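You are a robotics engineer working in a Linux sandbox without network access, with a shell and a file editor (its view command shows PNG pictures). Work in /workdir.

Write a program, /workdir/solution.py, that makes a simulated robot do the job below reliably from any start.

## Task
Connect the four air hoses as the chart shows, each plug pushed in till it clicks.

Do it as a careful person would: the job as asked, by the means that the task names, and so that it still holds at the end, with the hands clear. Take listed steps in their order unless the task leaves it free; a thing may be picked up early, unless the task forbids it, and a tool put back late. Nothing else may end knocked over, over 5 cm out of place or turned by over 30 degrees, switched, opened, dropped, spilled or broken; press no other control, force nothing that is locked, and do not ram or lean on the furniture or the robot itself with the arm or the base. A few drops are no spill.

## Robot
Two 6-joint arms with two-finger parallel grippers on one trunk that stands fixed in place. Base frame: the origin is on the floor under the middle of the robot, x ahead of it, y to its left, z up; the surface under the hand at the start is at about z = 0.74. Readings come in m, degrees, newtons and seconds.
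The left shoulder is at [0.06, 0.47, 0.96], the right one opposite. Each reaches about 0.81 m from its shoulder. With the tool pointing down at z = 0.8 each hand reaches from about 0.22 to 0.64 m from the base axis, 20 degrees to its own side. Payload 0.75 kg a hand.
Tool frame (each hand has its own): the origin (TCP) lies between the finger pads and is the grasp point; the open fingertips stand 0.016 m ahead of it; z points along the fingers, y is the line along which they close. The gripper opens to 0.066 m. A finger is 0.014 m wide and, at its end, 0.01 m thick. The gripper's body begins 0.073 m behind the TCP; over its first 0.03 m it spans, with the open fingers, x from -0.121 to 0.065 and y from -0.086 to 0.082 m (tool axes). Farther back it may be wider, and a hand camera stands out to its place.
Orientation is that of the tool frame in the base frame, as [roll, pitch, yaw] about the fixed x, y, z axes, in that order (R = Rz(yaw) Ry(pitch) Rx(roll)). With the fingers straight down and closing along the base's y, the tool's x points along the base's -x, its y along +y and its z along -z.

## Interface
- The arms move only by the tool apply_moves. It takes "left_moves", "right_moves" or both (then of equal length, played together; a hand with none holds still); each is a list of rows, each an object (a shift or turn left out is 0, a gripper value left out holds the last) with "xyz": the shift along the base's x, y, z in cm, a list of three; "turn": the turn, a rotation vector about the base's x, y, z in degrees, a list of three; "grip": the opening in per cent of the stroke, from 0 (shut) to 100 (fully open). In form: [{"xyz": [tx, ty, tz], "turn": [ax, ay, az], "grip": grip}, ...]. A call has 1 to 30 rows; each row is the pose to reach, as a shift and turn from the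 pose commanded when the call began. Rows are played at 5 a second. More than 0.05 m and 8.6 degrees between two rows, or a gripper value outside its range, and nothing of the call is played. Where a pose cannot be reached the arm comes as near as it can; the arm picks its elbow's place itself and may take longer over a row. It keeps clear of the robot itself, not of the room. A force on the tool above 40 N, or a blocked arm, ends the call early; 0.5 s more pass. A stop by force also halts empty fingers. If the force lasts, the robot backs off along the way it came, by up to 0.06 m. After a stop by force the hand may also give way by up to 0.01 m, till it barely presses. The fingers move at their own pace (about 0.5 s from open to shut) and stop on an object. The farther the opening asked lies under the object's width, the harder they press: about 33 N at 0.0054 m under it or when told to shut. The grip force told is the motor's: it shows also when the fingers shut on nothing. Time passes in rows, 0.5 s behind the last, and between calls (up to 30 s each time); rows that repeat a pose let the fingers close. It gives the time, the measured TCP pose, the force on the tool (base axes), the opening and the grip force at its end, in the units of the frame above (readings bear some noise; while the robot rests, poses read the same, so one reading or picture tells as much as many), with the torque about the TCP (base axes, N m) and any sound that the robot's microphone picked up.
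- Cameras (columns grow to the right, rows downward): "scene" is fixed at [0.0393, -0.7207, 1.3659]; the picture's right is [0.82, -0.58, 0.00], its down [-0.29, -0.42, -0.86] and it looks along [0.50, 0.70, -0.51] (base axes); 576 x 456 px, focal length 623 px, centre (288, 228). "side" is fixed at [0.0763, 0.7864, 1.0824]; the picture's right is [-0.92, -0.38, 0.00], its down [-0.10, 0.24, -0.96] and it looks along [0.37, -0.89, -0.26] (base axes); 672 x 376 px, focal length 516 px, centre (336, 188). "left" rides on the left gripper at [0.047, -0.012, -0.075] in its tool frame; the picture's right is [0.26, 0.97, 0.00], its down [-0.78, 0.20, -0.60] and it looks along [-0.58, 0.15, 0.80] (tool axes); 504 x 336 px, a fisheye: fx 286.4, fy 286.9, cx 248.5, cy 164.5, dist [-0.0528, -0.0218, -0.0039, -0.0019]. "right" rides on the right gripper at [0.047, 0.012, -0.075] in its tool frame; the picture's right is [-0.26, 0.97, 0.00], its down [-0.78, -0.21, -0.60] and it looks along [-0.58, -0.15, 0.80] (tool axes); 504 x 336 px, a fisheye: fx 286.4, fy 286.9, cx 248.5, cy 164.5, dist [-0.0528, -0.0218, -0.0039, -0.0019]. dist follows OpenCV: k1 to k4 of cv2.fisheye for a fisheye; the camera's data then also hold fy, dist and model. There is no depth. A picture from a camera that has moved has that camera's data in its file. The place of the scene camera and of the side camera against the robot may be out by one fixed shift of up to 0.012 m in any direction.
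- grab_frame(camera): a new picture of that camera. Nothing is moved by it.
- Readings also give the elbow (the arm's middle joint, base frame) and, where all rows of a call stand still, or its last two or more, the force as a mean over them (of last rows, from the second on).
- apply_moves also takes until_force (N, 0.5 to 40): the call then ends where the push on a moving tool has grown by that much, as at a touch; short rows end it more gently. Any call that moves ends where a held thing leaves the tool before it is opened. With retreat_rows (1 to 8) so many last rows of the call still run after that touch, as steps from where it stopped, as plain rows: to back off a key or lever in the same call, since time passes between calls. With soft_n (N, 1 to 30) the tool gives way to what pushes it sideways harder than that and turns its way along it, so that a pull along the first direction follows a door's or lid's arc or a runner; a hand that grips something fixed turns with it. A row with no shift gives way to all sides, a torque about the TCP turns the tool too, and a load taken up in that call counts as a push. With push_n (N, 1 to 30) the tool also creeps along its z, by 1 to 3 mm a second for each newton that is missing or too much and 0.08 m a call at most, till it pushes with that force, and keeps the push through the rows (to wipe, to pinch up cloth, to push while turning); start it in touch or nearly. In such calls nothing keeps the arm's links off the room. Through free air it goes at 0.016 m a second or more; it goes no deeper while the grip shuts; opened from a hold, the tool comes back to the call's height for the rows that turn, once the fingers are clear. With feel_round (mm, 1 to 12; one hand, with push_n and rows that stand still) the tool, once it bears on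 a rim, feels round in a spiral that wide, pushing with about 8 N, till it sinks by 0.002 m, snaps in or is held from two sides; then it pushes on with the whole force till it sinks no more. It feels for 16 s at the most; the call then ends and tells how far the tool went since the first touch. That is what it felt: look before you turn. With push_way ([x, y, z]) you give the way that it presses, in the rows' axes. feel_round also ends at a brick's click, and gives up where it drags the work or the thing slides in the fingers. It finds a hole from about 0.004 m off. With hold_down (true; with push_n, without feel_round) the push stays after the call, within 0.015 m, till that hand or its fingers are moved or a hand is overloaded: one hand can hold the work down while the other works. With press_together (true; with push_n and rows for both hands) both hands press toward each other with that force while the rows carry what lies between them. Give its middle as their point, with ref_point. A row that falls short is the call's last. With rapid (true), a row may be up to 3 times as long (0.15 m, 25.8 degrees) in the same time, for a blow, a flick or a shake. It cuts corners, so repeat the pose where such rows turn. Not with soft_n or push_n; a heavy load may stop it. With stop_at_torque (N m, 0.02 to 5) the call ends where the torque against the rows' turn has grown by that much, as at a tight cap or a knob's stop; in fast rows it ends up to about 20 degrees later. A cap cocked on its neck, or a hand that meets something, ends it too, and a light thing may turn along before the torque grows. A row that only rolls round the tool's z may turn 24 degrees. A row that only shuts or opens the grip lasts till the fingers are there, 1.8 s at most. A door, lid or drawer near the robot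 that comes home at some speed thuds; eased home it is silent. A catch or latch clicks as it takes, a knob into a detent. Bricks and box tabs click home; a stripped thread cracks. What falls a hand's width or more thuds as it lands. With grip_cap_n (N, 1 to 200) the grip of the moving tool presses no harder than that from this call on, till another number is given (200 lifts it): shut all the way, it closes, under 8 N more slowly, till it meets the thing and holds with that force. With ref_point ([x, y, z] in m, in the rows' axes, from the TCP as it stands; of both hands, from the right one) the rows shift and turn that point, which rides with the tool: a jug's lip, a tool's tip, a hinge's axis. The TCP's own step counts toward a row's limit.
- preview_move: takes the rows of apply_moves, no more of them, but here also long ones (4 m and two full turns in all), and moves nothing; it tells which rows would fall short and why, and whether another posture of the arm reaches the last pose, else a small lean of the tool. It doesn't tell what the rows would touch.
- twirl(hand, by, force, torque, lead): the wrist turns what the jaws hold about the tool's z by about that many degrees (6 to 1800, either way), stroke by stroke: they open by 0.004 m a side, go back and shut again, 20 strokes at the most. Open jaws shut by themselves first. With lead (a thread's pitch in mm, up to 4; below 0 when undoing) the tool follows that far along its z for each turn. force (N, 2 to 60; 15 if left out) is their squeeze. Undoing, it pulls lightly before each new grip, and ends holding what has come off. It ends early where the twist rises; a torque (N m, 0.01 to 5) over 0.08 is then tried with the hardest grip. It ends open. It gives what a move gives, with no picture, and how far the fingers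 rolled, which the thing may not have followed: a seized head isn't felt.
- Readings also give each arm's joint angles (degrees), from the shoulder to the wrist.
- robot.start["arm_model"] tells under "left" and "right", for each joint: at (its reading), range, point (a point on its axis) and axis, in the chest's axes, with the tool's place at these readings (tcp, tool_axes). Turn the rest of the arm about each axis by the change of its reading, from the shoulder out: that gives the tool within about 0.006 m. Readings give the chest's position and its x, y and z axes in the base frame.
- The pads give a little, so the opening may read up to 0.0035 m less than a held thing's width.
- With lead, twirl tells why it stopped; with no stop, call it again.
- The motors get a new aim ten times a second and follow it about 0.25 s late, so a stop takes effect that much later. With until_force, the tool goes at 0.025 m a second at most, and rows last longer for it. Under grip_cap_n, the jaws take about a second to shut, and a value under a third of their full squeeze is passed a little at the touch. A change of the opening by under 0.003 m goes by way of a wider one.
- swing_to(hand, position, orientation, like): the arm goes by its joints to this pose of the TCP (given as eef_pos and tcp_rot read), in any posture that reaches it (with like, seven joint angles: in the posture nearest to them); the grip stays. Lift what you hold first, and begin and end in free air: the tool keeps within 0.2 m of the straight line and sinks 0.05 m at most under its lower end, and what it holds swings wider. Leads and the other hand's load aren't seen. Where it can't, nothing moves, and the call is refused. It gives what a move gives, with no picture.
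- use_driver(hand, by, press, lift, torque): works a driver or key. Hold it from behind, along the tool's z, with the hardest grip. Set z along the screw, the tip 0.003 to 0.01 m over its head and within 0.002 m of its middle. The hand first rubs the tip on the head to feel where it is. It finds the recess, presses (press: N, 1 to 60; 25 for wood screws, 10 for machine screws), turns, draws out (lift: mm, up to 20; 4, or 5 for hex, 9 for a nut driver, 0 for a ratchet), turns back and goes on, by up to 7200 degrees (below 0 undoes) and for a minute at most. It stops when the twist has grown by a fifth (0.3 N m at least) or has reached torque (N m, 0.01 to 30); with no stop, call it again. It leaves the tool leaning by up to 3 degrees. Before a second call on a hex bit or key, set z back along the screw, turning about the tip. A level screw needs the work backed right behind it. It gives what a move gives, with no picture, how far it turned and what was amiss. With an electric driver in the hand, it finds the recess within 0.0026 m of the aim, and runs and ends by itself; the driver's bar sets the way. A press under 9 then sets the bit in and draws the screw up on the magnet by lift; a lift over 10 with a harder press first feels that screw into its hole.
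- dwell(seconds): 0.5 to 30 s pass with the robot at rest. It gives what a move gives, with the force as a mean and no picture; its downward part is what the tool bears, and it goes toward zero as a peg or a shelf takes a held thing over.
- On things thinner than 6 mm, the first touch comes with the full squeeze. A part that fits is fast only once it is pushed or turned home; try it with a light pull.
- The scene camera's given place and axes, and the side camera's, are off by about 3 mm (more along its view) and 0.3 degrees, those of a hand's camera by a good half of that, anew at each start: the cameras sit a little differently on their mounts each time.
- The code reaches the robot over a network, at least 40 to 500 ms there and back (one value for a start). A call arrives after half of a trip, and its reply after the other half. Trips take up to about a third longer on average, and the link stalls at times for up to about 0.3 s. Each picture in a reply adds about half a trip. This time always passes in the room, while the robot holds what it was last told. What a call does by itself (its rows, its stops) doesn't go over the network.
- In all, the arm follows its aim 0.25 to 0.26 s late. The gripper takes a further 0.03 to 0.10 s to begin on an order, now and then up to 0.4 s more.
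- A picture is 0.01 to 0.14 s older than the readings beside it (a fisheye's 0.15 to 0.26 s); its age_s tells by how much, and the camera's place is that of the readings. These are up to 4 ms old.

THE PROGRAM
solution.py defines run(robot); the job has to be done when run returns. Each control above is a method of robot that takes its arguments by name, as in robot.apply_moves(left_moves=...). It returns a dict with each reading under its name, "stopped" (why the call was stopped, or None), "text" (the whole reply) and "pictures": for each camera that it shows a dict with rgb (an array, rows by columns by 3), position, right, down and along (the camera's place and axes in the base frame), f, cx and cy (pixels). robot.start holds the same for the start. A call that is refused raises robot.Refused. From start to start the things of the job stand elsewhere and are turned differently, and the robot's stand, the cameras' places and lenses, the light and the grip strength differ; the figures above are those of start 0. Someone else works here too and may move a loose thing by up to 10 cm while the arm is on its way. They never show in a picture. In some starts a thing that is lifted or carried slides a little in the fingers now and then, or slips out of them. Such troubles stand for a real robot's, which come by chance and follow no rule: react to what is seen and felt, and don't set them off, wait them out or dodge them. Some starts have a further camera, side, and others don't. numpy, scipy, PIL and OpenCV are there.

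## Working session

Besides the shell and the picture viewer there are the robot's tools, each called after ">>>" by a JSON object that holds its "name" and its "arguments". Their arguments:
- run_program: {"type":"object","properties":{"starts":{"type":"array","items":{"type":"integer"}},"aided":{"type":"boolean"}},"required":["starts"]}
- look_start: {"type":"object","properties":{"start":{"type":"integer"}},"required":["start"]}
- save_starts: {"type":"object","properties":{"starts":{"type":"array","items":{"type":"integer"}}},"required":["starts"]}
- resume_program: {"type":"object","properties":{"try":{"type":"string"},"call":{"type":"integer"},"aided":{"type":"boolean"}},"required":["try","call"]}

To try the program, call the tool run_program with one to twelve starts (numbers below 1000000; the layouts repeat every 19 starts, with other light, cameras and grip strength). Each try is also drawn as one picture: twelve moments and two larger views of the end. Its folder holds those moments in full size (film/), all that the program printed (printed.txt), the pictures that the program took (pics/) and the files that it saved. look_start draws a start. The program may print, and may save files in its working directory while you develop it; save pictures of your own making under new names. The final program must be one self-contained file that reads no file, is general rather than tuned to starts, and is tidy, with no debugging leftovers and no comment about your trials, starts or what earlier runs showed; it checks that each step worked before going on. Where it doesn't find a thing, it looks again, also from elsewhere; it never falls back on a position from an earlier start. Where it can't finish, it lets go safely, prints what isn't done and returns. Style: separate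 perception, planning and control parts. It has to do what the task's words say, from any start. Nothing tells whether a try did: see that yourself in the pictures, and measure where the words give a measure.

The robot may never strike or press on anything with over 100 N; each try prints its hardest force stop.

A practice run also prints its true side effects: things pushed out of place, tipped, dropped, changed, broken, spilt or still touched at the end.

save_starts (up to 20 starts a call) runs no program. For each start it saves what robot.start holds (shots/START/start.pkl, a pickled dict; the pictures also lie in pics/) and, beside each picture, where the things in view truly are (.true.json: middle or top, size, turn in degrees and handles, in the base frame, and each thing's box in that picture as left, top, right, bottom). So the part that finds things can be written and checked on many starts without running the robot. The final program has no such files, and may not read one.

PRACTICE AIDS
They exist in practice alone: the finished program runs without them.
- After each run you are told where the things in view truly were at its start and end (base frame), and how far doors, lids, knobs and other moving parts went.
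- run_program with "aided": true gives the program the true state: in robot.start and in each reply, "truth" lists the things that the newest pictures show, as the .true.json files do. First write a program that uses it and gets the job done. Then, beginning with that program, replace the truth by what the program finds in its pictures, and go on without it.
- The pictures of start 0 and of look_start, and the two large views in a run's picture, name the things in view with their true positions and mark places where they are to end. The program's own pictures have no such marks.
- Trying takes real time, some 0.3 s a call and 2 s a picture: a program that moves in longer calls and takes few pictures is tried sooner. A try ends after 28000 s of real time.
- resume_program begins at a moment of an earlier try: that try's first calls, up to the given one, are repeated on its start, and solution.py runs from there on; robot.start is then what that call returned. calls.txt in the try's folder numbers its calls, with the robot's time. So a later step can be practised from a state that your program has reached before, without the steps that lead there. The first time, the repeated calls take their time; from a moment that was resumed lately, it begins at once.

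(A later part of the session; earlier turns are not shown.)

```bash
cd /workdir && cat src/p4_planning.py src/p5_control.py
```

```text
# ======================================================================================
# Planning
# ======================================================================================

STAND_OFF = 0.028
CARRY_Z = TABLE_Z + 0.08
HOVER = 0.065
HALF_SHUT = 0.019
PLATFORM = np.array([[(-0.5, -0.7, 0.0), (0.17, 0.7, 0.835)]])
CHART_ZONE = np.array([[(0.085, -0.6, -0.04), (0.4, 0.6, 0.3)]])


def box_edges(low, high, spacing=0.009):
    """Points along the twelve edges of a box."""
    axes = [np.linspace(a, b, int((b - a) / spacing) + 2) for a, b in zip(low, high)]
    points = np.array(list(itertools.product(*axes)))
    return points[((points == low) | (points == high)).sum(axis=1) >= 2]


HAND_POINTS = np.vstack([box_edges(low, high) for low, high in HAND_BOXES])


@functools.lru_cache(maxsize=32)
def finger_points(opening):
    sections = [finger_sections(opening, side) for side in (-1, 1)]
    return np.vstack([np.linspace(a, b, 5).reshape(-1, 3) for finger in sections
                      for a, b in zip(finger, finger[1:])])


def gap_to_boxes(points, boxes):
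    outside = np.maximum(boxes[:, 0] - points[:, None], points[:, None] - boxes[:, 1])
    return np.sqrt((np.maximum(outside, 0) ** 2).sum(axis=2).min())


def backed(tool, length):
    """The tool drawn back along its fingers."""
    return moved(tool, -length * tool[:3, 2])


def patch(x_range, y_range):
    """Points that cover a rectangle in a plug's level plane."""
    xs, ys = np.meshgrid(np.arange(*x_range, 0.002), np.arange(*y_range, 0.002))
    return np.c_[xs.ravel(), ys.ravel(), np.zeros(xs.size)]


SPOT_CORE = patch((-0.024, 0.026), (-0.022, 0.023))
SPOT_SURROUND = patch((-0.06, 0.036), (-0.034, 0.035))[::3]


def grasping_pose(pose, opening, lean, roll=0.0, skew=0.0, rise=0.001):
    """The tool round a lying plug, with the fingertips at least rise above the table."""
    axes = tool_axes(heading(pose) + skew, lean, roll)
    tool = frame(axes, carry(pose, (-0.002, 0, 0)) - 0.009 * axes[:, 2])
    lowest = carry(tool, finger_points(opening))[:, 2].min()
    return backed(tool, max(0, TABLE_Z + rise - lowest) / -axes[2, 2])


def usual_hold(lean=np.radians(28)):
    pose = lying_pose(0, 0, 0)
    return squared(inverse(grasping_pose(pose, 0.03, lean)) @ pose)


@dataclass
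class Grasp:
    """A way to take a lying plug; direct if the same hand can then put it into its port.

    The fingers go round the plug at the pose tool; half shut, they can sink to the pose sunk.
    """
    hand: str
    manner: tuple
    tool: np.ndarray
    sunk: np.ndarray
    opening: float
    direct: bool
    crowding: float
    cost: float


@dataclass
class Approach:
    """A held plug's way into a port, with the hand rolled about the port's axis."""
    fixture: np.ndarray
    port: int
    held: np.ndarray
    roll: float

    def tool(self, depth, aside=(0, 0)):
        plug = port_pose(self.fixture, self.port, depth, self.roll)
        return moved(plug, self.fixture[:3, 1:3] @ aside) @ inverse(self.held)

    def tip(self, tool):
        """Where the plug's tip is, from the middle of the port's mouth."""
        return carry(inverse(self.fixture) @ tool @ self.held, PLUG_TIP * X) - PORT_Y[self.port] * Y


class Planner:
    LEANS = (28, 35, 22, 16, 8)
    ROLLS = (0, 7, -7, 14, -14, 21, -21, 28, -28)
    SKEWS = (0, 15, -15, 30, -30, 45, -45, 180, 160, -160, 140, -140)
    STYLES = ((0.031, 0.001, 0), (0.024, 0.001, 0.6), (0.028, 0.0045, 1.2))
    HAND_OVER_COST = 4

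    def __init__(self, calibration, bench):
        self.calibration, self.bench = calibration, bench
        self.failures = []
        self.handed_over = None

    # --- reach and clearance ---

    def reaches(self, hand, tool, tight=False):
        """Whether the arm has this pose inside its range, neither stretched nor at a straight wrist."""
        joints = self.calibration.joints(hand, tool)
        limits = self.calibration.chains[hand].limits + np.radians([2.5, -2.5])
        _, _, elbow, forearm, bend, _ = np.degrees(joints)
        return (np.all((joints > limits[:, 0]) & (joints < limits[:, 1])) and abs(forearm) < 125
                and elbow > (28 if tight else 36) and bend > (10 if tight else 14))

    def clearance(self, tool, opening, ignored=None):
        """How far the hand stays from the fixture, the chart, the robot's platform and the plugs."""
        fingers, body = carry(tool, finger_points(opening)), carry(tool, HAND_POINTS)
        points = np.vstack([fingers, body])
        local = carry(inverse(self.calibration.fixture), points)
        boxes = [FIXTURE_BOXES, CHART_ZONE] + [
            [[(-0.04, PORT_Y[port] - 0.008, -0.008), (0, PORT_Y[port] + 0.008, 0.008)]]
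            for port in self.bench.home]
        gaps = [gap_to_boxes(local, np.vstack(boxes)), gap_to_boxes(points, PLATFORM),
                body[:, 2].min() - TABLE_Z - 0.018]
        for plug in self.bench.loose:
            if plug is not ignored and distance(plug.pose, tool) < 0.09:
                gaps.append(0.002 + gap_to_boxes(carry(inverse(plug.pose), fingers), np.array(
                    [[(PLUG_TAIL, -0.008, -0.008), (PLUG_TIP - 0.004, 0.008, 0.008)]])))
        return min(gaps)

    def route(self, hand, start, goal, opening, load=None):
        """Joint readings to pass between two tool poses, as low as is clear; None if no way is."""
        needed = min(0.015, 0.8 * min(self.clearance(pose, opening) for pose in (start, goal)))
        floor = min(start[2, 3], goal[2, 3], TABLE_Z + 0.08) - 0.012
        spare = min(0.004, *(self._load_clearance(pose, load) - 0.001 for pose in (start, goal)))
        for rise in (0, 0.03, 0.06, 0.1, 0.15):
            level = max(start[2, 3], goal[2, 3]) + rise
            poses = [start, goal]
            if rise:
                poses[1:1] = [moved(pose, (level - pose[2, 3]) * Z) for pose in (start, goal)]
            path = [self.calibration.joints(hand, pose) for pose in poses]
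            tools = [self.calibration.tool(hand, joints) for first, second in zip(path, path[1:])
                     for joints in np.linspace(first, second, 12)]
            if all(self.clearance(tool, opening) >= needed and tool[2, 3] > floor
                   and self._load_clearance(tool, load) > spare for tool in tools):
                return path[1:]
        return None

    def _load_clearance(self, tool, load):
        if load is None:
            return np.inf
        points = carry(inverse(self.calibration.fixture) @ tool @ load, np.vstack([BARREL, NIPPLE]))
        return gap_to_boxes(points, FIXTURE_BOXES)

    # --- insertions ---

    def approach(self, hand, port, held, tight=False, first_roll=0.0):
        """The least rolled way in which this hand can put the held plug into the port, or None."""
        for roll in [first_roll, *np.radians([0, 8, -8, 16, -16, 24, -24] + [30, -30] * tight)]:
            approach = Approach(self.calibration.fixture, port, held, roll)
            home, outside = approach.tool(NIPPLE_LENGTH), approach.tool(-STAND_OFF)
            poses = (approach.tool(NIPPLE_LENGTH + 0.004), outside, moved(outside, 0.04 * Z))
            if (all(self.reaches(hand, pose, tight) for pose in poses)
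                    and min(self.clearance(backed(home, back), 0.026) for back in (0, 0.02))
                    > (0.001 if tight else 0.003)):
                return approach
        return None

    # --- grasps ---

    def _manners(self, hand, port):
        """Lean, roll and skew of the hand against a lying plug, in degrees, the easiest first."""
        manners = []
        for lean in self.LEANS:
            approach = self.approach(hand, port, usual_hold(np.radians(lean)))
            for roll, skew in itertools.product(self.ROLLS, self.SKEWS):
                direct = approach is not None and skew == 0 and abs(roll) < 22
                askew = abs((skew + 90) % 180 - 90)
                cost = (abs(lean - 28) / 20 + (abs(roll) / 9) ** 1.5 + (askew / 14) ** 1.5 + (askew > 0)
                        + 6 * (abs(skew) > 90) + (3 * abs(approach.roll) if direct else self.HAND_OVER_COST))
                manners.append((cost, direct, (lean, roll, skew)))
        return sorted(manners)

    def best_grasp(self, hand, plug, like=None):
        """The easiest grasp; one in the manner of like is kept unless another is clearly better."""
        best = None
        for floor, direct, angles in self._manners(hand, plug.port):
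            if best and floor >= best.cost:
                break
            for opening, rise, extra in self.STYLES:
                tool = grasping_pose(plug.pose, opening, *np.radians(angles), rise)
                if not (self.reaches(hand, tool) and self.reaches(hand, backed(tool, HOVER))):
                    break
                if min(self.clearance(backed(tool, back), opening, plug) for back in (0, 0.03)) < 0.004:
                    continue
                side = patch((-0.015, 0.01), (0.0105, opening / 2 + 0.005))
                clutter = self.bench.clutter(carry(plug.pose, np.vstack([side, side * (1, -1, 1)])))
                crowding = min(8, 60 * clutter) * (1 if rise < 0.004 else 0.5)
                manner = (plug.port, hand, opening, *angles)
                cost = (floor + extra + crowding + 0.7 * (like is not None and like.manner[3:] != angles)
                        + sum((failed == manner) + 0.7 * (failed[:3] == manner[:3]) for failed in self.failures))
                if best is None or cost < best.cost:
                    sunk = grasping_pose(plug.pose, HALF_SHUT, *np.radians(angles), rise - 0.001)
                    best = Grasp(hand, manner, tool, sunk, opening, direct, crowding, cost)
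        return best

    # --- handing over by way of the table ---

    def best_spot(self, plug, hand, hold):
        """Where this hand lays the plug down, for a hand to take it squarely and put it into its port."""
        takers = [taker for taker in HANDS if self.approach(taker, plug.port, usual_hold())]
        best, best_cost = None, np.inf
        for cost, *place in self._spots(plug, hold.firm):
            if cost >= best_cost:
                break
            spot = lying_pose(*place)
            tool = spot @ inverse(squared(hold.pose))
            if (self.reaches(hand, tool) and self.reaches(hand, moved(tool, 0.07 * Z))
                    and self.clearance(tool, 0.03, plug) > 0.012):
                able = {taker for taker in HANDS if self._takes_easily(taker, spot, plug)}
                cost += 0 if able.intersection(takers) else self.HAND_OVER_COST if able else np.inf
                if cost < best_cost:
                    best, best_cost = spot, cost
        return best

    def _spots(self, plug, firm):
        """Free places with their costs, the cheapest first. A loose hold makes a long way costly."""
        others = [other for other in self.bench.loose if other is not plug]
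        colours = [colour for colour in COLOURS if colour != plug.colour]
        target = port_pose(self.calibration.fixture, plug.port)
        spots = []
        for x, y in itertools.product(np.arange(0.3, target[0, 3] - 0.015, 0.015),
                                      np.arange(-0.36, 0.37, 0.015)):
            yaw, strain = self._at_rest(plug, lying_pose(x, y, 0)[:3, 3])
            spot = lying_pose(x, y, yaw)
            if strain > 10 or any(self._in_the_way(other, plug, spot) for other in others):
                continue
            hose = carry(spot, np.outer(np.linspace(-0.14, 0, 12), X))
            cost = ((6 if firm else 16) * distance(spot, plug.pose) + 5 * distance(spot, target) + strain
                    + 80 * self.bench.clutter(carry(spot, SPOT_CORE), colours)
                    + 20 * self.bench.clutter(carry(spot, SPOT_SURROUND), colours)
                    + sum(1.5 for other in others if other.colour != plug.colour
                          and np.linalg.norm(hose - other.pose[:3, 3], axis=1).min() < 0.035))
            spots.append((cost, x, y, yaw))
        return sorted(spots)

    def _at_rest(self, plug, place):
        """The heading that its hose gives a plug laid down here, and a cost for bending or stretching it."""
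        fixture = self.calibration.fixture
        for port, colour in self.bench.home.items():
            if colour == plug.colour:
                chord = place - carry(port_pose(fixture, port), (-0.035, 0, 0))
                length, way = np.linalg.norm(chord[:2]), np.sign(PORT_Y[plug.port] - PORT_Y[port])
                bend = np.radians(np.interp(length, (0.14, 0.22), (90, 60)))
                strain = 60 * max(0, 0.19 - length, length - (HOSE_LENGTH - 0.12))
                return (np.arctan2(chord[1], chord[0]) - way * bend,
                        strain if way * chord[1] > 0 else np.inf)
        ahead, aside, _ = carry(inverse(plug.pose), place)
        return heading(plug.pose) + np.arctan2(aside, 0.2 + ahead), 15 * max(0, -ahead)

    @staticmethod
    def _in_the_way(other, plug, spot):
        """Whether another plug lies by the spot or, on the same hose, may be dragged there."""
        ahead, aside, _ = carry(inverse(other.pose), spot[:3, 3])
        dragged = other.pose[:3, 0] @ (spot - plug.pose)[:3, 3] * (other.colour == plug.colour)
        nearest = np.clip(ahead, min(0, dragged), max(0, dragged))
        return np.hypot(ahead, aside) < 0.05 or np.hypot(ahead - nearest, aside) < 0.035

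    def _takes_easily(self, hand, spot, plug):
        """Whether the usual grasp is open to this hand even if the plug comes to lie a little off."""
        offsets = ((0.012, 0, 0), (0, -0.012 * SIDE[hand], 0), (0, 0, 0.25), (0, 0, -0.25))
        tools = [lying_pose(*(np.r_[spot[:2, 3], heading(spot)] + offset)) @ inverse(usual_hold())
                 for offset in offsets]
        return all(self.reaches(hand, tool) and self.reaches(hand, backed(tool, HOVER))
                   and self.clearance(tool, 0.031, plug) > 0.005 for tool in tools)

    # --- the order of work ---

    def assign_ports(self, wiring):
        """Give each loose plug a port; the two ends of a hose keep their sides, so that it doesn't curl."""
        for colour, ports in wiring.items():
            plugs = [plug for plug in self.bench.loose if plug.colour == colour]
            free = sorted(set(ports) - set(self.bench.home) - {plug.port for plug in plugs})
            plugs = [plug for plug in plugs if plug.port is None]
            leftward = np.cross(Z, sum(plug.pose[:3, 0] for plug in plugs) + 0.01 * X)
            for plug, port in zip(sorted(plugs, key=lambda plug: -plug.pose[:3, 3] @ leftward), free):
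                plug.port = port

    def next_step(self, wiring):
        """The plug to take next and its grasp: free ones first, and those that hoses would later cover."""
        self.assign_ports(wiring)
        best, best_rank = None, np.inf
        for plug in sorted(self.bench.loose, key=self._patience):
            if self._patience(plug) >= best_rank:
                break
< truncated lines 299-430 >
...ints)
            self.bias, self.bias_at = known + 0.7 * driven * (lacking - known), joints

    def line(self, *goals, pace=0.015, **options):
        """Go straight from one true pose to the next."""
        poses = [self.tool]
        for goal in goals:
            start, twist = poses[-1], twist_between(poses[-1], goal)
            count = int(max(np.linalg.norm(twist[:3]) / pace, np.linalg.norm(twist[3:]) / 0.08)) + 1
            poses += [twisted(start, share * twist) for share in np.linspace(0, 1, count + 1)[1:]]
        self.follow([self.calibration.joints(self.hand, pose) for pose in poses[1:]], **options)

    def press(self, *stages):
        """For each pose and force: aim at the pose, and as far beyond as the joints give under the force."""
        self._find_aim()
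        aims = []
        for goal, force in stages:
            joints = self.calibration.joints(self.hand, goal)
            give = self.chain.torques(joints, force) / self.STIFFNESS
            aims.append(joints + self._lead(joints) + self._bias(joints) + give)
        self._play(aims, 0.008, None)

    def relax(self, goal):
        self.ways = np.zeros(6)
        self.press((goal, np.zeros(3)))

    def grip(self, opening):
        if self.link.move(self.hand, [{"grip": 100 * opening / FULL_OPENING}] * 2):
            self.aim_known = False

    def _play(self, aims, pace, opening):
        steps = [step for first, second in zip([self.aim] + aims, aims)
                 for step in self._steps(first, second, pace)]
        for first in range(0, len(steps), 28):
            batch = steps[first:first + 28]
            origin, rows = self.chain.forward(self.aim), []
            for joints in batch + batch[-1:]:
                twist = twist_between(origin, self.chain.forward(joints))
                shift, rotation = twist.reshape(2, 3) @ origin[:3, :3].T
                rows.append({"xyz": (100 * shift).tolist(), "turn": np.degrees(rotation).tolist()})
            if opening is not None:
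                rows[0]["grip"] = 100 * opening / FULL_OPENING
            stopped = self.link.move(self.hand, rows)
            if stopped:
                self.aim, self.aim_known = self.joints, False
                raise Setback(f"the {self.hand} arm: {stopped}")
            self.aim = batch[-1]

    def _steps(self, first, second, pace):
        """The aims after first, up to second, close enough together to be rows."""
        poses = [self.chain.forward(joints) for joints in np.linspace(first, second, 9)]
        twists = np.array([twist_between(a, b) for a, b in zip(poses, poses[1:])]).reshape(-1, 2, 3)
        shift, angle = 8 * np.linalg.norm(twists, axis=2).max(axis=0)
        count = max(shift / pace, angle / np.radians(7.5), np.abs(second - first).max() / np.radians(12))
        return np.linspace(first, second, int(count) + 2)[1:]


class Eyes:
    """Takes pictures with the hand cameras and keeps calibration, chart and bench up to date."""

    MOST_VIEWS = 24

    def __init__(self, link, calibration, chart, bench):
        self.link, self.calibration, self.chart, self.bench = link, calibration, chart, bench
        self.blanks = {hand: Picture(link.robot.start["pictures"][hand], calibration.mount(hand),
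                                     np.eye(4), FULL_OPENING) for hand in HANDS}

    def picture(self, arm):
        data = self.link.robot.grab_frame(camera=arm.hand)["pictures"][arm.hand]
        return Picture(data, arm.tool @ self.calibration.mount(arm.hand), arm.tool, arm.opening)

    def imagine(self, hand, tool):
        """A picture that tells what would be in view from this pose, past the open fingers."""
        self.blanks[hand].camera = tool @ self.calibration.mount(hand)
        return self.blanks[hand]

    def locate(self, arm, picture, taken=()):
        """The fixture's pose as the picture shows it, or None; an empty hand calibrates on it."""
        fixture, spread = self.calibration.fixture, self.calibration.spread(arm.hand, arm.joints)
        doubt, start = np.sqrt(np.diag(spread)[:3].max()), None
        if doubt > 0.003 and not self.bench.home:
            start = match_rings(picture, fixture, spread, 5 if doubt > 0.012 else 2)
            if start is None:
                return None
        fit = fit_face(picture, fixture, 4 * spread, [*self.bench.home, *taken], start)
        if fit is None or fit.edges < 25 or fit.support < 0.6:
            return None
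        seen = inverse(picture.camera) @ fit.pose
        if not arm.hold and self.calibration.count(arm.hand) < self.MOST_VIEWS:
            self.calibration.add_view(arm.hand, arm.joints, seen, fit.information)
            picture.tool, picture.camera = arm.tool, arm.tool @ self.calibration.mount(arm.hand)
        return picture.camera @ seen

    def look(self, arm, plates=False, rows=False):
        """Look at the table, and read the plates or the chart's rows if told; returns the plugs seen."""
        picture = self.picture(arm)
        seen = self.locate(arm, picture)
        if plates and seen is not None:
            self.chart.read_plates(picture, seen)
        if rows and self.calibration.count(arm.hand):
            self.chart.read_rows(picture, self.calibration.fixture)
        if self.calibration.count(arm.hand) < 2:
            return []
        return self.bench.update(picture, self.calibration.fixture)

    def look_at_held(self, arm, colour):
        """Measure the arm's hold anew; returns the fixture's pose as seen past the plug, or None."""
        picture = self.picture(arm)
        arm.hold = find_held_plug(picture, colour, squared(arm.hold.pose), arm.opening)
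        if arm.hold is None:
            raise Setback(f"the {colour} plug isn't between the fingers")
        for part in (BARREL, NIPPLE):
            picture.hidden |= grown(picture.silhouette(carry(picture.tool @ arm.hold.pose, part)), 3)
        return self.locate(arm, picture)

    def look_at_ports(self, arm, colours):
        """For those of the ports that are well in view: how deep a plug of its colour is in, or None."""
        picture = self.picture(arm)
        seen = self.locate(arm, picture, colours)
        fixture = self.calibration.fixture if seen is None else seen
        return {port: find_seated_plug(picture, colour, fixture, port)
                for port, colour in colours.items() if shows_port(picture, fixture, port)}


class Hands:
    """The arms' skills: going places, picking, laying down and inserting."""

    PARKED = (0.34, 0.36, 0.96, -90, 0)
    NUDGES = 0.0013 * np.array([(0, 0), (0, 0), (0, 1), (0, -1), (1, 0), (-1, 0)])
    # Depths of the tip and forces along the port. A light push from the first touch on lets the
    # tip slide into the bore; a bare feed would let the soft waist carry it off sideways.
    FEEDS = ((-0.002, 1.5), (-0.0015, 3), (-0.0005, 4), (0.0005, 4), (0.0015, 4.5), (0.003, 5),
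             (0.005, 5), (0.007, 5))
    PUSHES = ((0.011, 9), (0.014, 14), (0.014, 19), (0.014, 24), (0.014, 29))

    def __init__(self, link, calibration, planner, eyes):
        self.link, self.planner, self.eyes = link, planner, eyes
        self.arms = {hand: Arm(hand, link, calibration) for hand in HANDS}
        self.clicked = set()

    # --- going places ---

    def go(self, arm, goal, opening=None):
        widest = round(max(arm.opening, opening or 0), 3)
        path = self.planner.route(arm.hand, arm.tool, goal, widest, arm.hold and arm.hold.pose)
        if path is None:
            raise Setback(f"there is no clear way for the {arm.hand} hand")
        arm.follow(path, pace=0.02 if arm.hold else 0.04, opening=opening)

    def park(self, hand):
        arm, pose = self.arms[hand], look_out(hand, *self.PARKED)
        if distance(arm.tool, pose) > 0.03:
            self.go(arm, pose, FULL_OPENING)

    def take_turn(self, hand):
        """This hand's arm, with the other one out of its way."""
        self.park(other_hand(hand))
        return self.arms[hand]

    def _carry(self, arm, goal, height):
        """Lift the plug to this height, take it across and lower it to the goal."""
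        over = [moved(pose, max(0, height - (pose @ arm.hold.pose)[2, 3]) * Z) for pose in (arm.tool, goal)]
        for pose in over + [goal]:
            if distance(arm.tool, pose) > 0.01 or pose is goal:
                self.go(arm, pose)
            if arm.opening < 0.012:
                raise Setback("the plug slipped out of the fingers")

    # --- picking and laying down ---

    def pick(self, plug, grasp):
        """Take the plug off the table."""
        arm = self.take_turn(grasp.hand)
        self.go(arm, backed(grasp.tool, HOVER), 0.04)
        grasp = self._regard(arm, plug, grasp, HOVER)
        arm.line(backed(grasp.tool, 0.02), opening=grasp.opening)
        grasp = self._regard(arm, plug, grasp, 0.02)
        arm.line(backed(grasp.tool, 0.012), grasp.tool, pace=0.006, opening=grasp.opening, touching=True)
        if distance(grasp.tool, grasp.sunk) > 0.0015:
            arm.line(grasp.sunk, opening=HALF_SHUT, touching=True)
        self._close_on(arm, plug.colour, plug.pose)
        arm.line(moved(arm.tool, 0.025 * Z), pace=0.008)
        self.eyes.look_at_held(arm, plug.colour)

    def _regard(self, arm, plug, grasp, back):
        """Look at the plug from just behind its grasp, and follow it if it lies elsewhere."""
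        for _ in range(3):
            if plug not in self.eyes.look(arm):
                raise Setback(f"the {plug.colour} plug isn't where it was")
            grasp = self.planner.best_grasp(arm.hand, plug, like=grasp)
            if grasp is None:
                raise Setback(f"the {plug.colour} plug can't be grasped as it lies")
            twist = twist_between(arm.tool, backed(grasp.tool, back))
            if np.linalg.norm(twist[:2]) < 0.15 * back + 0.002 and np.linalg.norm(twist[3:]) < 0.15:
                return grasp
            if back < HOVER:
                arm.line(backed(arm.tool, 0.02), backed(grasp.tool, back + 0.02), backed(grasp.tool, back))
            else:
                self.go(arm, backed(grasp.tool, back))
        raise Setback(f"the {plug.colour} plug doesn't stay where it is seen")

    @staticmethod
    def _close_on(arm, colour, pose):
        expected = squared(inverse(arm.tool) @ pose)
        arm.grip(0)
        if not 0.0135 < arm.opening < 0.018:
            raise Setback(f"the fingers closed to {1000 * arm.opening:.1f} mm, not on the {colour} plug alone")
        arm.hold = Hold(expected, False)

    def lay_down(self, arm, plug, spot):
        def laying_pose():
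            tool = spot @ inverse(squared(arm.hold.pose))
            return moved(tool, max(0, TABLE_Z + 0.001 - carry(tool, finger_points(0.02))[:, 2].min()) * Z)

        height = min(CARRY_Z, TABLE_Z + 0.03 + 0.3 * distance(arm.tool, laying_pose()))
        self._carry(arm, moved(laying_pose(), 0.022 * Z), height)
        self.eyes.look_at_held(arm, plug.colour)
        arm.line(laying_pose(), pace=0.006, touching=True)
        plug.pose = spot
        self.let_go(arm)

    def put_back(self, arm, plug, origin):
        """Lay a held plug down where it came from; if it is at a port, draw it away first."""
        tip = carry(inverse(self.planner.calibration.fixture) @ arm.tool @ arm.hold.pose, PLUG_TIP * X)
        if tip[0] > -0.012 and abs(tip[2]) < 0.02:
            arm.line(moved(arm.tool, -(tip[0] + STAND_OFF) * X), pace=0.006)
        self.lay_down(arm, plug, lying_pose(*origin[:2, 3], heading(origin)))

    @staticmethod
    def let_go(arm):
        arm.hold = None
        arm.grip(0.026)
        arm.line(backed(arm.tool, 0.045))

    # --- inserting ---

    def insert(self, arm, plug, planned):
        """Bring the held plug to its port and push it home; returns whether it is in the port."""
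        approach = arm.hold.firm and self.planner.approach(arm.hand, plug.port, arm.hold.pose, planned)
        if approach:
            self._carry(arm, approach.tool(-STAND_OFF), CARRY_Z)
        for nudge in self.NUDGES:
            approach = approach and self._sight(arm, plug, approach)
            if approach:
                arm.line(approach.tool(-0.007, nudge), pace=0.008)
                approach = self._sight(arm, plug, approach)
            if not approach:
                return False
            if self._enter(arm, approach, nudge):
                self._push_home(arm, approach)
                return True
            arm.line(approach.tool(-0.02), pace=0.006)
        return False

    def _sight(self, arm, plug, earlier):
        """The approach anew, by plug and port as one picture shows them."""
        seen = self.eyes.look_at_held(arm, plug.colour)
        approach = arm.hold.firm and self.planner.approach(arm.hand, plug.port, arm.hold.pose,
                                                           True, earlier.roll)
        if approach:
            mouths = [carry(fixture, PORT_Y[plug.port] * Y)
                      for fixture in (approach.fixture, earlier.fixture if seen is None else seen)]
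            approach.fixture = moved(approach.fixture, mouths[1] - mouths[0])
        return approach

    def _enter(self, arm, approach, nudge):
        """Feed the tip in; returns whether it went into the bore."""
        arm.line(approach.tool(-0.0028, nudge), pace=0.0025, touching=True)
        arm.press(*[(approach.tool(depth, nudge), force * approach.fixture[:3, 0])
                    for depth, force in self.FEEDS])
        return approach.tip(arm.tool)[0] > 0.0045

    def _push_home(self, arm, approach):
        """Push harder by steps until the plug clicks."""
        for depth, force in self.PUSHES:
            try:
                arm.press((approach.tool(depth), force * approach.fixture[:3, 0]))
            except Setback:
                break
            if self.link.heard_click() or np.linalg.norm(arm.force) > 35:
                break
        if self.link.heard_click():
            self.clicked.add(approach.port)
        arm.relax(approach.tool(min(approach.tip(arm.tool)[0], NIPPLE_LENGTH)))

    def press_seated(self, port, colour, depth):
        """Take hold of a plug that sits in its port, and push it on."""
        for hand in HANDS:
            approach = self.planner.approach(hand, port, usual_hold())
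            if approach:
                arm, tool = self.take_turn(hand), approach.tool(depth)
                self.go(arm, backed(tool, HOVER), 0.03)
                arm.line(backed(tool, 0.02))
                arm.line(tool, pace=0.006)
                try:
                    self._close_on(arm, colour, tool @ approach.held)
                    self._push_home(arm, approach)
                finally:
                    self.let_go(arm)
                return


def look_out(hand, x, y, z, yaw, lean):
    """A pose to look from, given for the left hand and mirrored for the right one."""
    return frame(tool_axes(*np.radians([SIDE[hand] * yaw, lean])), (x, SIDE[hand] * y, z))
```

```bash
cd /workdir && tail -n 18 src/p4_planning.py && sed -n 1,120p src/p5_control.py
```

```text
        for plug in sorted(self.bench.loose, key=self._patience):
            if self._patience(plug) >= best_rank:
                break
            grasps = [grasp for grasp in (self.best_grasp(hand, plug) for hand in HANDS) if grasp]
            if grasps:
                grasp = min(grasps, key=lambda grasp: grasp.cost)
                rank = self._patience(plug) + grasp.crowding + 0.05 * grasp.cost
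                if rank < best_rank:
                    best, best_rank = (plug, grasp), rank
        return best

    def _patience(self, plug):
        """How well a plug can wait: the nearer to the fixture, the sooner a hose will cover it."""
        return (25 * (self.calibration.fixture[0, 3] - plug.pose[0, 3]) + 4 * (plug.port in VALVE_PORTS)
                + 1.5 * sum(failed[0] == plug.port for failed in self.failures)
                - 10 * (plug.port == self.handed_over))


# ======================================================================================
# Control
# ======================================================================================

class Setback(Exception):
    """A step that didn't work and may be tried again."""


def attempt(step):
    """Do a step; returns whether it worked, and tells why if it didn't."""
    try:
        step()
    except Setback as setback:
        print(f"Setback: {setback}.")
        return False
    return True


class Link:
    """The robot and its latest readings."""

    def __init__(self, robot):
        self.robot, self.readings = robot, robot.start

    def move(self, hand, rows):
        """Play rows; returns why they were stopped, or None."""
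        try:
            self.readings = self.robot.apply_moves(**{hand + "_moves": rows})
        except self.robot.Refused as refusal:
            return f"refused: {refusal}"
        return self.readings["stopped"]

    def stay(self, hand):
        """Make the pose that is read the commanded one; returns whether the robot did so."""
        try:
            self.readings = self.robot.swing_to(
                hand=hand, position=self.readings[hand + "_eef_pos"],
                orientation=self.readings[hand + "_tcp_rot"], like=self.readings[hand + "_joint angles"])
        except self.robot.Refused:
            return False
        return not self.readings["stopped"]

    def read_pose(self, hand):
        rotation = Rotation.from_euler("xyz", self.readings[hand + "_tcp_rot"], degrees=True)
        return frame(rotation.as_matrix(), self.readings[hand + "_eef_pos"])

    def heard_click(self):
        return any(line.startswith("heard") and ("snap" in line or "click" in line)
                   for line in self.readings["text"].splitlines())


class Arm:
    """Moves one arm to true poses. Its joints sag under load and stop short by their friction,
    so the aim leads the goal by both, and by what the last free move still lacked."""

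    SAG = np.radians([0, 0.141, 0.131, 0, 0.5, 0])
    FRICTION = np.radians([0.115, 0.12, 0.4, 0.2, 0.16, 0.2])
    FRICTION_BY_LOAD = np.radians([0, 0.087, 0, 0, 0, 0])
    STIFFNESS = np.array([110, 400, 340, 80, 100, 40])
    STILL = np.radians([0.06, 0.06, 0.08, 0.12, 0.1, 0.15])
    MOST_BIAS = np.radians([0.6, 0.6, 0.6, 0.2, 0.8, 0.2])

    def __init__(self, hand, link, calibration):
        self.hand, self.link, self.calibration = hand, link, calibration
        self.chain = calibration.chains[hand]
        self.aim, self.aim_known = self.joints, False
        self.ways, self.bias, self.bias_at = np.zeros(6), np.zeros(6), self.joints
        self.hold = None

    @property
    def joints(self):
        return self.chain.solve(self.link.read_pose(self.hand))

    @property
    def tool(self):
        return self.calibration.tool(self.hand, self.joints)

    @property
    def opening(self):
        return self.link.readings[self.hand + "_width"]

    @property
    def force(self):
        return np.array(self.link.readings[self.hand + "_wrist_force"])

    def _lead(self, joints):
        load = self.chain.holding_torques(joints)
        return self.SAG * load + self.ways * (self.FRICTION + self.FRICTION_BY_LOAD * np.abs(load))

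    def _bias(self, joints):
        return self.bias * np.exp(-(np.abs(joints - self.bias_at)[:3].max() / np.radians(15)) ** 2)

    def _find_aim(self):
        """At the start and after a stop the robot's aim isn't known; set it anew."""
        if not self.aim_known:
            joints = self.joints
            self.aim_known = self.link.stay(self.hand)
            if self.aim_known:
                self.aim = joints

    def follow(self, path, pace=0.03, opening=None, touching=False):
        """Go through these joint readings in rows of about the length pace."""
        self._find_aim()
        aims, joints, driven = [], self.joints, np.zeros(6, bool)
        for goal in path:
            moving = np.abs(goal - joints) > self.STILL
            self.ways = np.where(moving, np.sign(goal - joints), self.ways)
            joints, driven = np.where(moving, goal, joints), driven | moving
            aims.append(goal + self._lead(goal) + self._bias(goal))
        self._play(aims, pace, opening)
        joints = self.joints
        if np.abs(joints - path[-1]).max() > np.radians(3):
            self.aim_known = False
            raise Setback(f"the {self.hand} arm didn't get where it should")
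        if not touching:
            lacking = np.clip(self.aim - joints - self._lead(joints), -self.MOST_BIAS, self.MOST_BIAS)
            known = self._bias(joints)
            self.bias, self.bias_at = known + 0.7 * driven * (lacking - known), joints

    def line(self, *goals, pace=0.015, **options):
```

```bash
cd /workdir && cat src/p6_job.py src/dev.py; cat seg.sh t_view.py
```

```text
# ======================================================================================
# Job
# ======================================================================================

OVERVIEWS = ((0.33, 0.1, 1.0, 0, 38), (0.33, -0.02, 1.0, 0, 38), (0.33, 0.2, 1.02, 0, 38),
             (0.37, 0.08, 0.97, 0, 42))
LOOK_OUTS = (Hands.PARKED, (0.34, 0.2, 0.95, -85, 0), (0.34, 0.12, 0.95, 80, 0),
             (0.34, 0.3, 0.95, 80, 0), (0.24, 0.12, 0.98, 0, -5), (0.25, 0.3, 0.97, 0, -5),
             (0.26, 0.02, 0.96, 0, 0), (0.32, 0.06, 0.94, 0, 12), (0.32, 0.2, 0.94, 0, 12),
             (0.32, 0.34, 0.94, 0, 12))
HOME_DEPTH = NIPPLE_LENGTH - 0.003
MOST_STEPS = 40


def calibration_poses(hand, fixture):
    """Poses that show the fixture's face from near by and from several sides."""
    side = SIDE[hand]
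    for back, y, z, yaw, lean, roll in ((0.15, 0.14, 0.93, 0, 32, 0), (0.11, 0.12, 0.86, 30, 30, 0),
                                        (0.12, 0.1, 0.85, -75, 25, 15), (0.09, 0.17, 0.85, -40, 25, -10),
                                        (0.08, 0.06, 0.84, 0, 30, -15), (0.09, 0.27, 0.84, 0, 32, 5)):
        place = (fixture[0, 3] - back, side * max(0.02, y + side * fixture[1, 3]), z)
        yield frame(tool_axes(*np.radians([side * yaw, lean, side * roll])), place)


class Job:
    def __init__(self, robot):
        self.link = Link(robot)
        start = robot.start
        chest = frame(nearest_rotation(np.array(start["chest axes"]).T), start["chest position"])
        chains = {hand: Chain(start["arm_model"][hand], chest) for hand in HANDS}
        mounts = {}
        for hand in HANDS:
            data = start["pictures"][hand]
            axes = nearest_rotation(np.array([data["right"], data["down"], data["along"]]).T)
            mounts[hand] = inverse(self.link.read_pose(hand)) @ frame(axes, data["position"])
        self.calibration, self.chart, self.bench = Calibration(chains, mounts), Chart(), Bench()
        self.planner = Planner(self.calibration, self.bench)
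        self.eyes = Eyes(self.link, self.calibration, self.chart, self.bench)
        self.hands = Hands(self.link, self.calibration, self.planner, self.eyes)
        self.pressed_again = set()

    # --- looking ---

    def stand(self, hand, pose):
        """The arm, brought to this pose with open fingers; None if it doesn't get there."""
        arm = self.hands.arms[hand]
        twist = twist_between(arm.tool, pose)
        if np.linalg.norm(twist[:3]) < 0.02 and np.linalg.norm(twist[3:]) < 0.15:
            return arm
        if self._is_free(hand, pose) and attempt(
                lambda: self.hands.go(self.hands.take_turn(hand), pose, FULL_OPENING)):
            return arm
        return None

    def _is_free(self, hand, pose):
        return self.planner.reaches(hand, pose) and self.planner.clearance(pose, FULL_OPENING) > 0.025

    def look_from(self, hand, pose, **reading):
        arm = self.stand(hand, pose)
        if arm:
            self.eyes.look(arm, **reading)

    def _views(self, places):
        views = [(hand, look_out(hand, *place)) for hand in HANDS for place in places]
        return [view for view in views if self._is_free(*view)]

    def _face_views(self, *stands):
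        """Views toward the fixture from all along it; a stand is distance, height and lean."""
        return self._views([(self.calibration.fixture[0, 3] - back, y, z, yaw, lean)
                            for back, z, lean in stands
                            for y in np.arange(-0.08, 0.4, 0.04) for yaw in (0, -20)])

    def _take_best(self, views, worth):
        """Take out the view whose picture is worth the most, less the effort of getting there."""
        def promise(view):
            hand, pose = view
            other = self.hands.arms[other_hand(hand)]
            effort = distance(self.hands.arms[hand].tool, pose)
            if effort > 0.02:
                effort += distance(other.tool, look_out(other.hand, *Hands.PARKED))
            return worth(self.eyes.imagine(hand, pose)) - effort

        return views.pop(np.argmax([promise(view) for view in views]))

    def calibrate(self, hand):
        """Look at the fixture from several sides; returns whether it was seen often enough."""
        for place in OVERVIEWS:
            self.look_from(hand, look_out(hand, *place), plates=True, rows=True)
            if self.calibration.count(hand):
                break
        for _ in range(2):
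            for pose in calibration_poses(hand, self.calibration.fixture):
                if self.calibration.count(hand):
                    self.look_from(hand, pose, plates=True)
            if self.calibration.count(hand) >= 4:
                return True
        return False

    def read_chart(self):
        """The wiring, after as many looks at chart and plates as it takes; None if it stays unsure."""
        views = self._face_views((0.1, 0.86, 32), (0.16, 0.99, 38), (0.16, 1.06, 38))
        for _ in range(14):
            if self.chart.wiring():
                break
            fixture = self.calibration.fixture
            view = self._take_best(views, self.chart.worth_of_pictures(fixture))
            self.look_from(*view, plates=True, rows=True)
        return self.chart.wiring()

    def survey(self, most_views):
        """Look over the table until all loose plugs are seen."""
        views = self._views(LOOK_OUTS)
        for _ in range(min(most_views, len(views))):
            if self.bench.accounted_for():
                return
            self.look_from(*self._take_best(views, self.bench.worth_of_pictures(self.calibration.fixture)))

    def inspect(self, colours):
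        """Look at all of these ports and note which of them hold their plugs."""
        views, unseen = self._face_views((0.1, 0.89, 26)), dict(colours)
        for _ in range(8):
            if not unseen:
                return
            arm = self.stand(*self._take_best(views, lambda picture: sum(
                shows_port(picture, self.calibration.fixture, port) for port in unseen)))
            for port in self.check_ports(arm, unseen) if arm else ():
                del unseen[port]

    def check_ports(self, arm, colours):
        """Note which of these ports hold their plugs; returns the ports that were in view.

        A plug that sits short of home, or wasn't heard to click, is pushed once more.
        """
        depths = self.eyes.look_at_ports(arm, colours)
        for port, depth in depths.items():
            self.bench.home.pop(port, None)
            if depth is None:
                continue
            sure = depth > HOME_DEPTH and port in self.hands.clicked
            if not sure and port not in self.pressed_again:
                self.pressed_again.add(port)
                attempt(lambda: self.hands.press_seated(port, colours[port], depth))
            self.bench.seat(port, colours[port])
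        return list(depths)

    # --- working ---

    def work(self, plug, grasp):
        """Take a plug and put it into its port or, if this hand can't, lay it down for a better grasp."""
        arm, origin = self.hands.arms[grasp.hand], plug.pose
        self.planner.handed_over = None
        if not attempt(lambda: self._place(arm, plug, grasp)):
            self.planner.failures.append(grasp.manner)
            holds = arm.hold and arm.opening > 0.012
            if not (holds and attempt(lambda: self.hands.put_back(arm, plug, origin))):
                attempt(lambda: self.hands.let_go(arm))
        self.bench.disturb()
        if distance(arm.tool, port_pose(self.calibration.fixture, plug.port)) < 0.07:
            self.check_ports(arm, {plug.port: plug.colour})

    def _place(self, arm, plug, grasp):
        self.hands.pick(plug, grasp)
        if self.hands.insert(arm, plug, grasp.direct):
            self.bench.seat(plug.port, plug.colour)
            self.hands.let_go(arm)
            return
        if grasp.direct:
            self.planner.failures.append(grasp.manner)
        spot = self.planner.best_spot(plug, arm.hand, arm.hold)
        if spot is None:
            raise Setback(f"there is no place to hand the {plug.colour} plug over")
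        self.hands.lay_down(arm, plug, spot)
        self.planner.handed_over = plug.port

    def connect(self, wiring):
        """Work plug by plug until an inspection finds all of them home, or nothing more can be done."""
        colours = {port: colour for colour, ports in wiring.items() for port in ports}
        for _ in range(MOST_STEPS):
            self.survey(4)
            step = self.planner.next_step(wiring)
            if step is None:
                self.inspect(colours)
                self.bench.disturb()
                self.survey(2 * len(LOOK_OUTS))
                step = self.planner.next_step(wiring)
            if step is None:
                break
            self.work(*step)
        for port, colour in colours.items():
            if port not in self.bench.home:
                print(f"Not done: a {colour} plug isn't in port {port + 1} from the left.")
            elif port not in self.hands.clicked:
                print(f"Not sure: the {colour} plug in port {port + 1} from the left wasn't heard to click.")

    def run(self):
        if not all(self.calibrate(hand) for hand in HANDS):
            print("Not done: no hose is connected, as the valve block and the devices weren't found.")
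        elif not self.read_chart():
            print("Not done: no hose is connected, as the chart couldn't be read.")
        else:
            self.connect(self.chart.wiring())
        for hand in HANDS:
            attempt(lambda: self.hands.park(hand))


def run(robot):
    Job(robot).run()


# ---- development wrapper (not part of the final program) ----
import pickle, time, traceback, builtins
np.set_printoptions(precision=2, suppress=True, linewidth=200)
_CAP = 950
LOG = []; _OUT = []; _SUM = []; _STATE = []
def _n(): return len(LOG) - 1
def _log(*a): _OUT.append(' '.join(map(str, a)))
def print(*a): _log('!!', *a); _SUM.append('#%d ' % _n() + ' '.join(map(str, a))[:110])
class _Rec:
    def __init__(s, r): s._r = r; s.start = r.start; s.Refused = r.Refused; LOG.append(('start', {}, r.start))
    def __getattr__(s, k):
        f = getattr(s._r, k)
        def g(**a):
            if LOG[-1][2].get('time_s', 0) > _CAP and k == 'apply_moves': raise SystemError('time cap')
            try: r = f(**a)
            except s.Refused as e: _log('REFUSED', k, e); raise
            LOG.append((k, a, r))
            for l in r['text'].splitlines():
                if l.startswith('heard'): _log('      #%d' % _n(), l)
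            return r
        return g
def _pose(T):
    return '(%.4f %.4f %.4f) yaw %.1f pitch %.1f' % (*T[:3, 3], np.degrees(heading(T)), np.degrees(np.arcsin(T[2, 0])))
def _wrap(cls, name, after=None, before=None):
    f = getattr(cls, name); static = isinstance(cls.__dict__[name], staticmethod)
    def g(*a, **k):
        if before: before(*a, **k)
        t = time.process_time(); r = f(*a, **k)
        _CPU[name] = _CPU.get(name, 0) + time.process_time() - t
        if after: after(r, *a, **k)
        return r
    setattr(cls, name, staticmethod(g) if static else g)
_CPU = {}
def _follow(r, s, path, *a, **k):
    g = s.calibration.tool(s.hand, path[-1])
    _log('      #%d %s t=%.0f' % (_n(), s.hand[0], s.link.readings['time_s']), s.tool[:3, 3] * 1000, 'miss', (s.tool - g)[:3, 3] * 1000, 'bias', np.degrees(s.bias), 'F', s.force, 'w', s.opening)
_wrap(Arm, 'follow', _follow)
_wrap(Arm, 'press', lambda r, s, *st: _log('      #%d press %.0f' % (_n(), np.linalg.norm(st[-1][1])), 'miss', (s.tool - st[-1][0])[:3, 3] * 1000, np.degrees(twist_between(st[-1][0], s.tool)[3:]), 'lack', np.degrees(s.aim - s.joints), 'F', s.force, 'w', s.opening))
_wrap(Arm, 'grip', lambda r, s, o: _log('      #%d grip' % _n(), o, s.opening, 'F', s.force, _pose(s.tool)))
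def _loc(r, s, arm, *a, **k):
    c = s.calibration
    _log('    #%d locate' % _n(), arm.hand, None if r is None else twist_between(c.fixture, r) * ([1000] * 3 + [57.3] * 3), _pose(c.fixture), np.degrees(c.offsets(arm.hand)))
_wrap(Eyes, 'locate', _loc)
def _plugs(r): return '; '.join('%s%s %.3f %.3f %.3f %.0f l%.1f' % (p.colour[0], '' if p.port is None else p.port, *p.pose[:3, 3], np.degrees(heading(p.pose)), p.lead) for p in r)
_wrap(Eyes, 'look', lambda r, s, arm, **k: _log('    #%d plugs' % _n(), _plugs(r), ('chart', s.chart.pose[:2, 3], len(s.chart.labels)) if k else ''))
def _pic(r, s, arm): _STATE.append(dict(n=_n(), hand=arm.hand, camera=r.camera, tool=r.tool, opening=arm.opening, fixture=s.calibration.fixture, home=dict(s.bench.home), hold=arm.hold and arm.hold.pose, values=s.calibration.values, loose=[(p.colour, p.pose, p.port) for p in s.bench.loose]))
_wrap(Eyes, 'picture', _pic)
_wrap(Eyes, 'look_at_held', lambda r, s, arm, c: _log('    #%d held' % _n(), arm.hold.pose[:3, 3] * 1000, 'lean %.1f yaw %.1f' % (np.degrees(np.arctan2(arm.hold.pose[2, 0], -arm.hold.pose[0, 0])), np.degrees(arm.hold.pose[1, 0])), 'firm', arm.hold.firm, 'w', arm.opening))
_wrap(Eyes, 'look_at_ports', lambda r, s, arm, c: _log('    #%d PORTS' % _n(), {p: d and round(d * 1000, 1) for p, d in r.items()}))
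def _g(g): return '%s cost %.1f crowd %.1f direct %d' % (g.manner, g.cost, g.crowding, g.direct)
def _step(r, s, w):
    _log('STEP #%d' % _n(), r and (r[0].colour, _pose(r[0].pose), _g(r[1]))); _log('   known', _plugs(s.bench.loose), 'stale', [p.port for p in s.bench.loose if p not in s.bench.fresh])
    if r: _SUM.append('%s%d%s' % (r[0].colour[0], r[0].port, r[1].hand[0].upper()))
_wrap(Planner, 'next_step', _step)
_wrap(Planner, 'best_spot'); _wrap(Job, 'survey'); _wrap(Planner, 'route')
_wrap(Hands, '_regard', lambda r, s, arm, p, g, b: _log('  REGARD', _g(r), _pose(p.pose)))
_wrap(Hands, 'lay_down', None, lambda s, arm, p, spot: (_log('  LAY', _pose(spot)), _SUM.append('lay')))
_wrap(Hands, '_sight', lambda r, s, arm, p, a: _log('  SIGHT', r and (r.tip(arm.tool) * 1000, round(np.degrees(r.roll)))))
_wrap(Hands, '_enter', lambda r, s, arm, a, n: (_log('  ENTER', r, a.tip(arm.tool) * 1000, 'nudge', n * 1000), r or _SUM.append('miss')))
_wrap(Hands, '_push_home', lambda r, s, arm, a: (_log('  PUSH', a.port in s.clicked, a.tip(arm.tool) * 1000), _SUM.append('click' if a.port in s.clicked else 'NOCLICK')))
_wrap(Hands, 'press_seated', None, lambda s, *a: print('press_seated', a))
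_wrap(Job, 'read_chart', lambda r, s: (_log('CHART #%d' % _n(), r, '\n', np.hstack([s.chart._likeness(sp, ports) for sp, ports, _ in s.chart.COLUMNS])), _SUM.append('chart#%d' % _n() + ('' if r == {'yellow': (2, 6), 'green': (3, 7), 'blue': (4, 0), 'red': (5, 1)} else ' WRONG'))))
_wrap(Job, 'inspect', None, lambda s, c: (_log('INSPECT #%d' % _n()), _SUM.append('inspect')))
_wrap(Job, '_take_best')
_run = run
def run(robot):
    try: _run(_Rec(robot))
    except Exception: print(traceback.format_exc()[-300:]); _log(traceback.format_exc())
    finally:
        _log('cpu', {k: round(v) for k, v in _CPU.items()})
        open('log.txt', 'w').write('\n'.join(_OUT) + '\n'); builtins.print(' '.join(_SUM)[-700:], 't=%.0f' % max(r.get('time_s', 0) for _, _, r in LOG))
        pickle.dump(_STATE, open('state.pkl', 'wb'))
        pickle.dump([(k, a, dict(r, pictures={c: {n: v for n, v in p.items() if n != 'rgb'} for c, p in r['pictures'].items()})) for k, a, r in LOG], open('log.pkl', 'wb'))
#!/bin/bash
# seg.sh RUN from to : log lines between call numbers
awk -v a=$2 -v b=$3 '{ if (match($0,/#[0-9]+/)) n=substr($0,RSTART+1,RLENGTH-1)+0; if (n>=a && n<=b) print }' runs/$1/log.txt | grep -v "${4:- locate }" | sed 's/bias \[[^]]*\] //; s/  */ /g' | cut -c1-${W:-190}
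from t_rec import *
import json
from mont import mont
def state(run): return {s['n']:s for s in pickle.load(open(f'runs/{run}/state.pkl','rb'))}
def load(run,n,S=None):
    S=S or state(run); s=S[n]; fs=sorted((f for f in __import__('os').listdir(f'runs/{run}/pics') if f.endswith('png') and not f.startswith('000')),key=lambda f:int(f.split('_')[0]))
    f=f"runs/{run}/pics/"+fs[len(fs)-len(S)+sorted(S).index(n)][:-4]; assert f.endswith(s['hand'])
    d=json.load(open(f+'.json')); d['rgb']=cv2.imread(f+'.png')[...,::-1].copy()
    return Picture(d,s['camera'],s['tool'],s['opening']),d['rgb'][...,::-1].copy(),s
def draw(im,pic,pose,col=(255,0,255),k=1):
    for P in (BARREL,NIPPLE):
        u=(pic.project(carry(pose,P))+0.5)*k-0.5; cv2.polylines(im,[cv2.convexHull(np.round(u*16).astype(np.int32))],True,col,1,cv2.LINE_AA,4)
if __name__=='__main__':
    ims=[];lab=[]
    for a in sys.argv[1:]:
        run,ns=a.split(':'); S=state(run)
        for n in ns.split(','):
            n=max(k for k in S if k<=int(n)); pic,im,s=load(run,n,S)
            if s['hold'] is None:
                b=Bench(); b.home=s['home']
                for p in b.update(pic,s['fixture']): draw(im,pic,p.pose)
            ims.append(im); lab.append(f'{run}#{n}')
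    mont(ims,3 if len(ims)>4 else 2,'v/a.png',1,lab)
```

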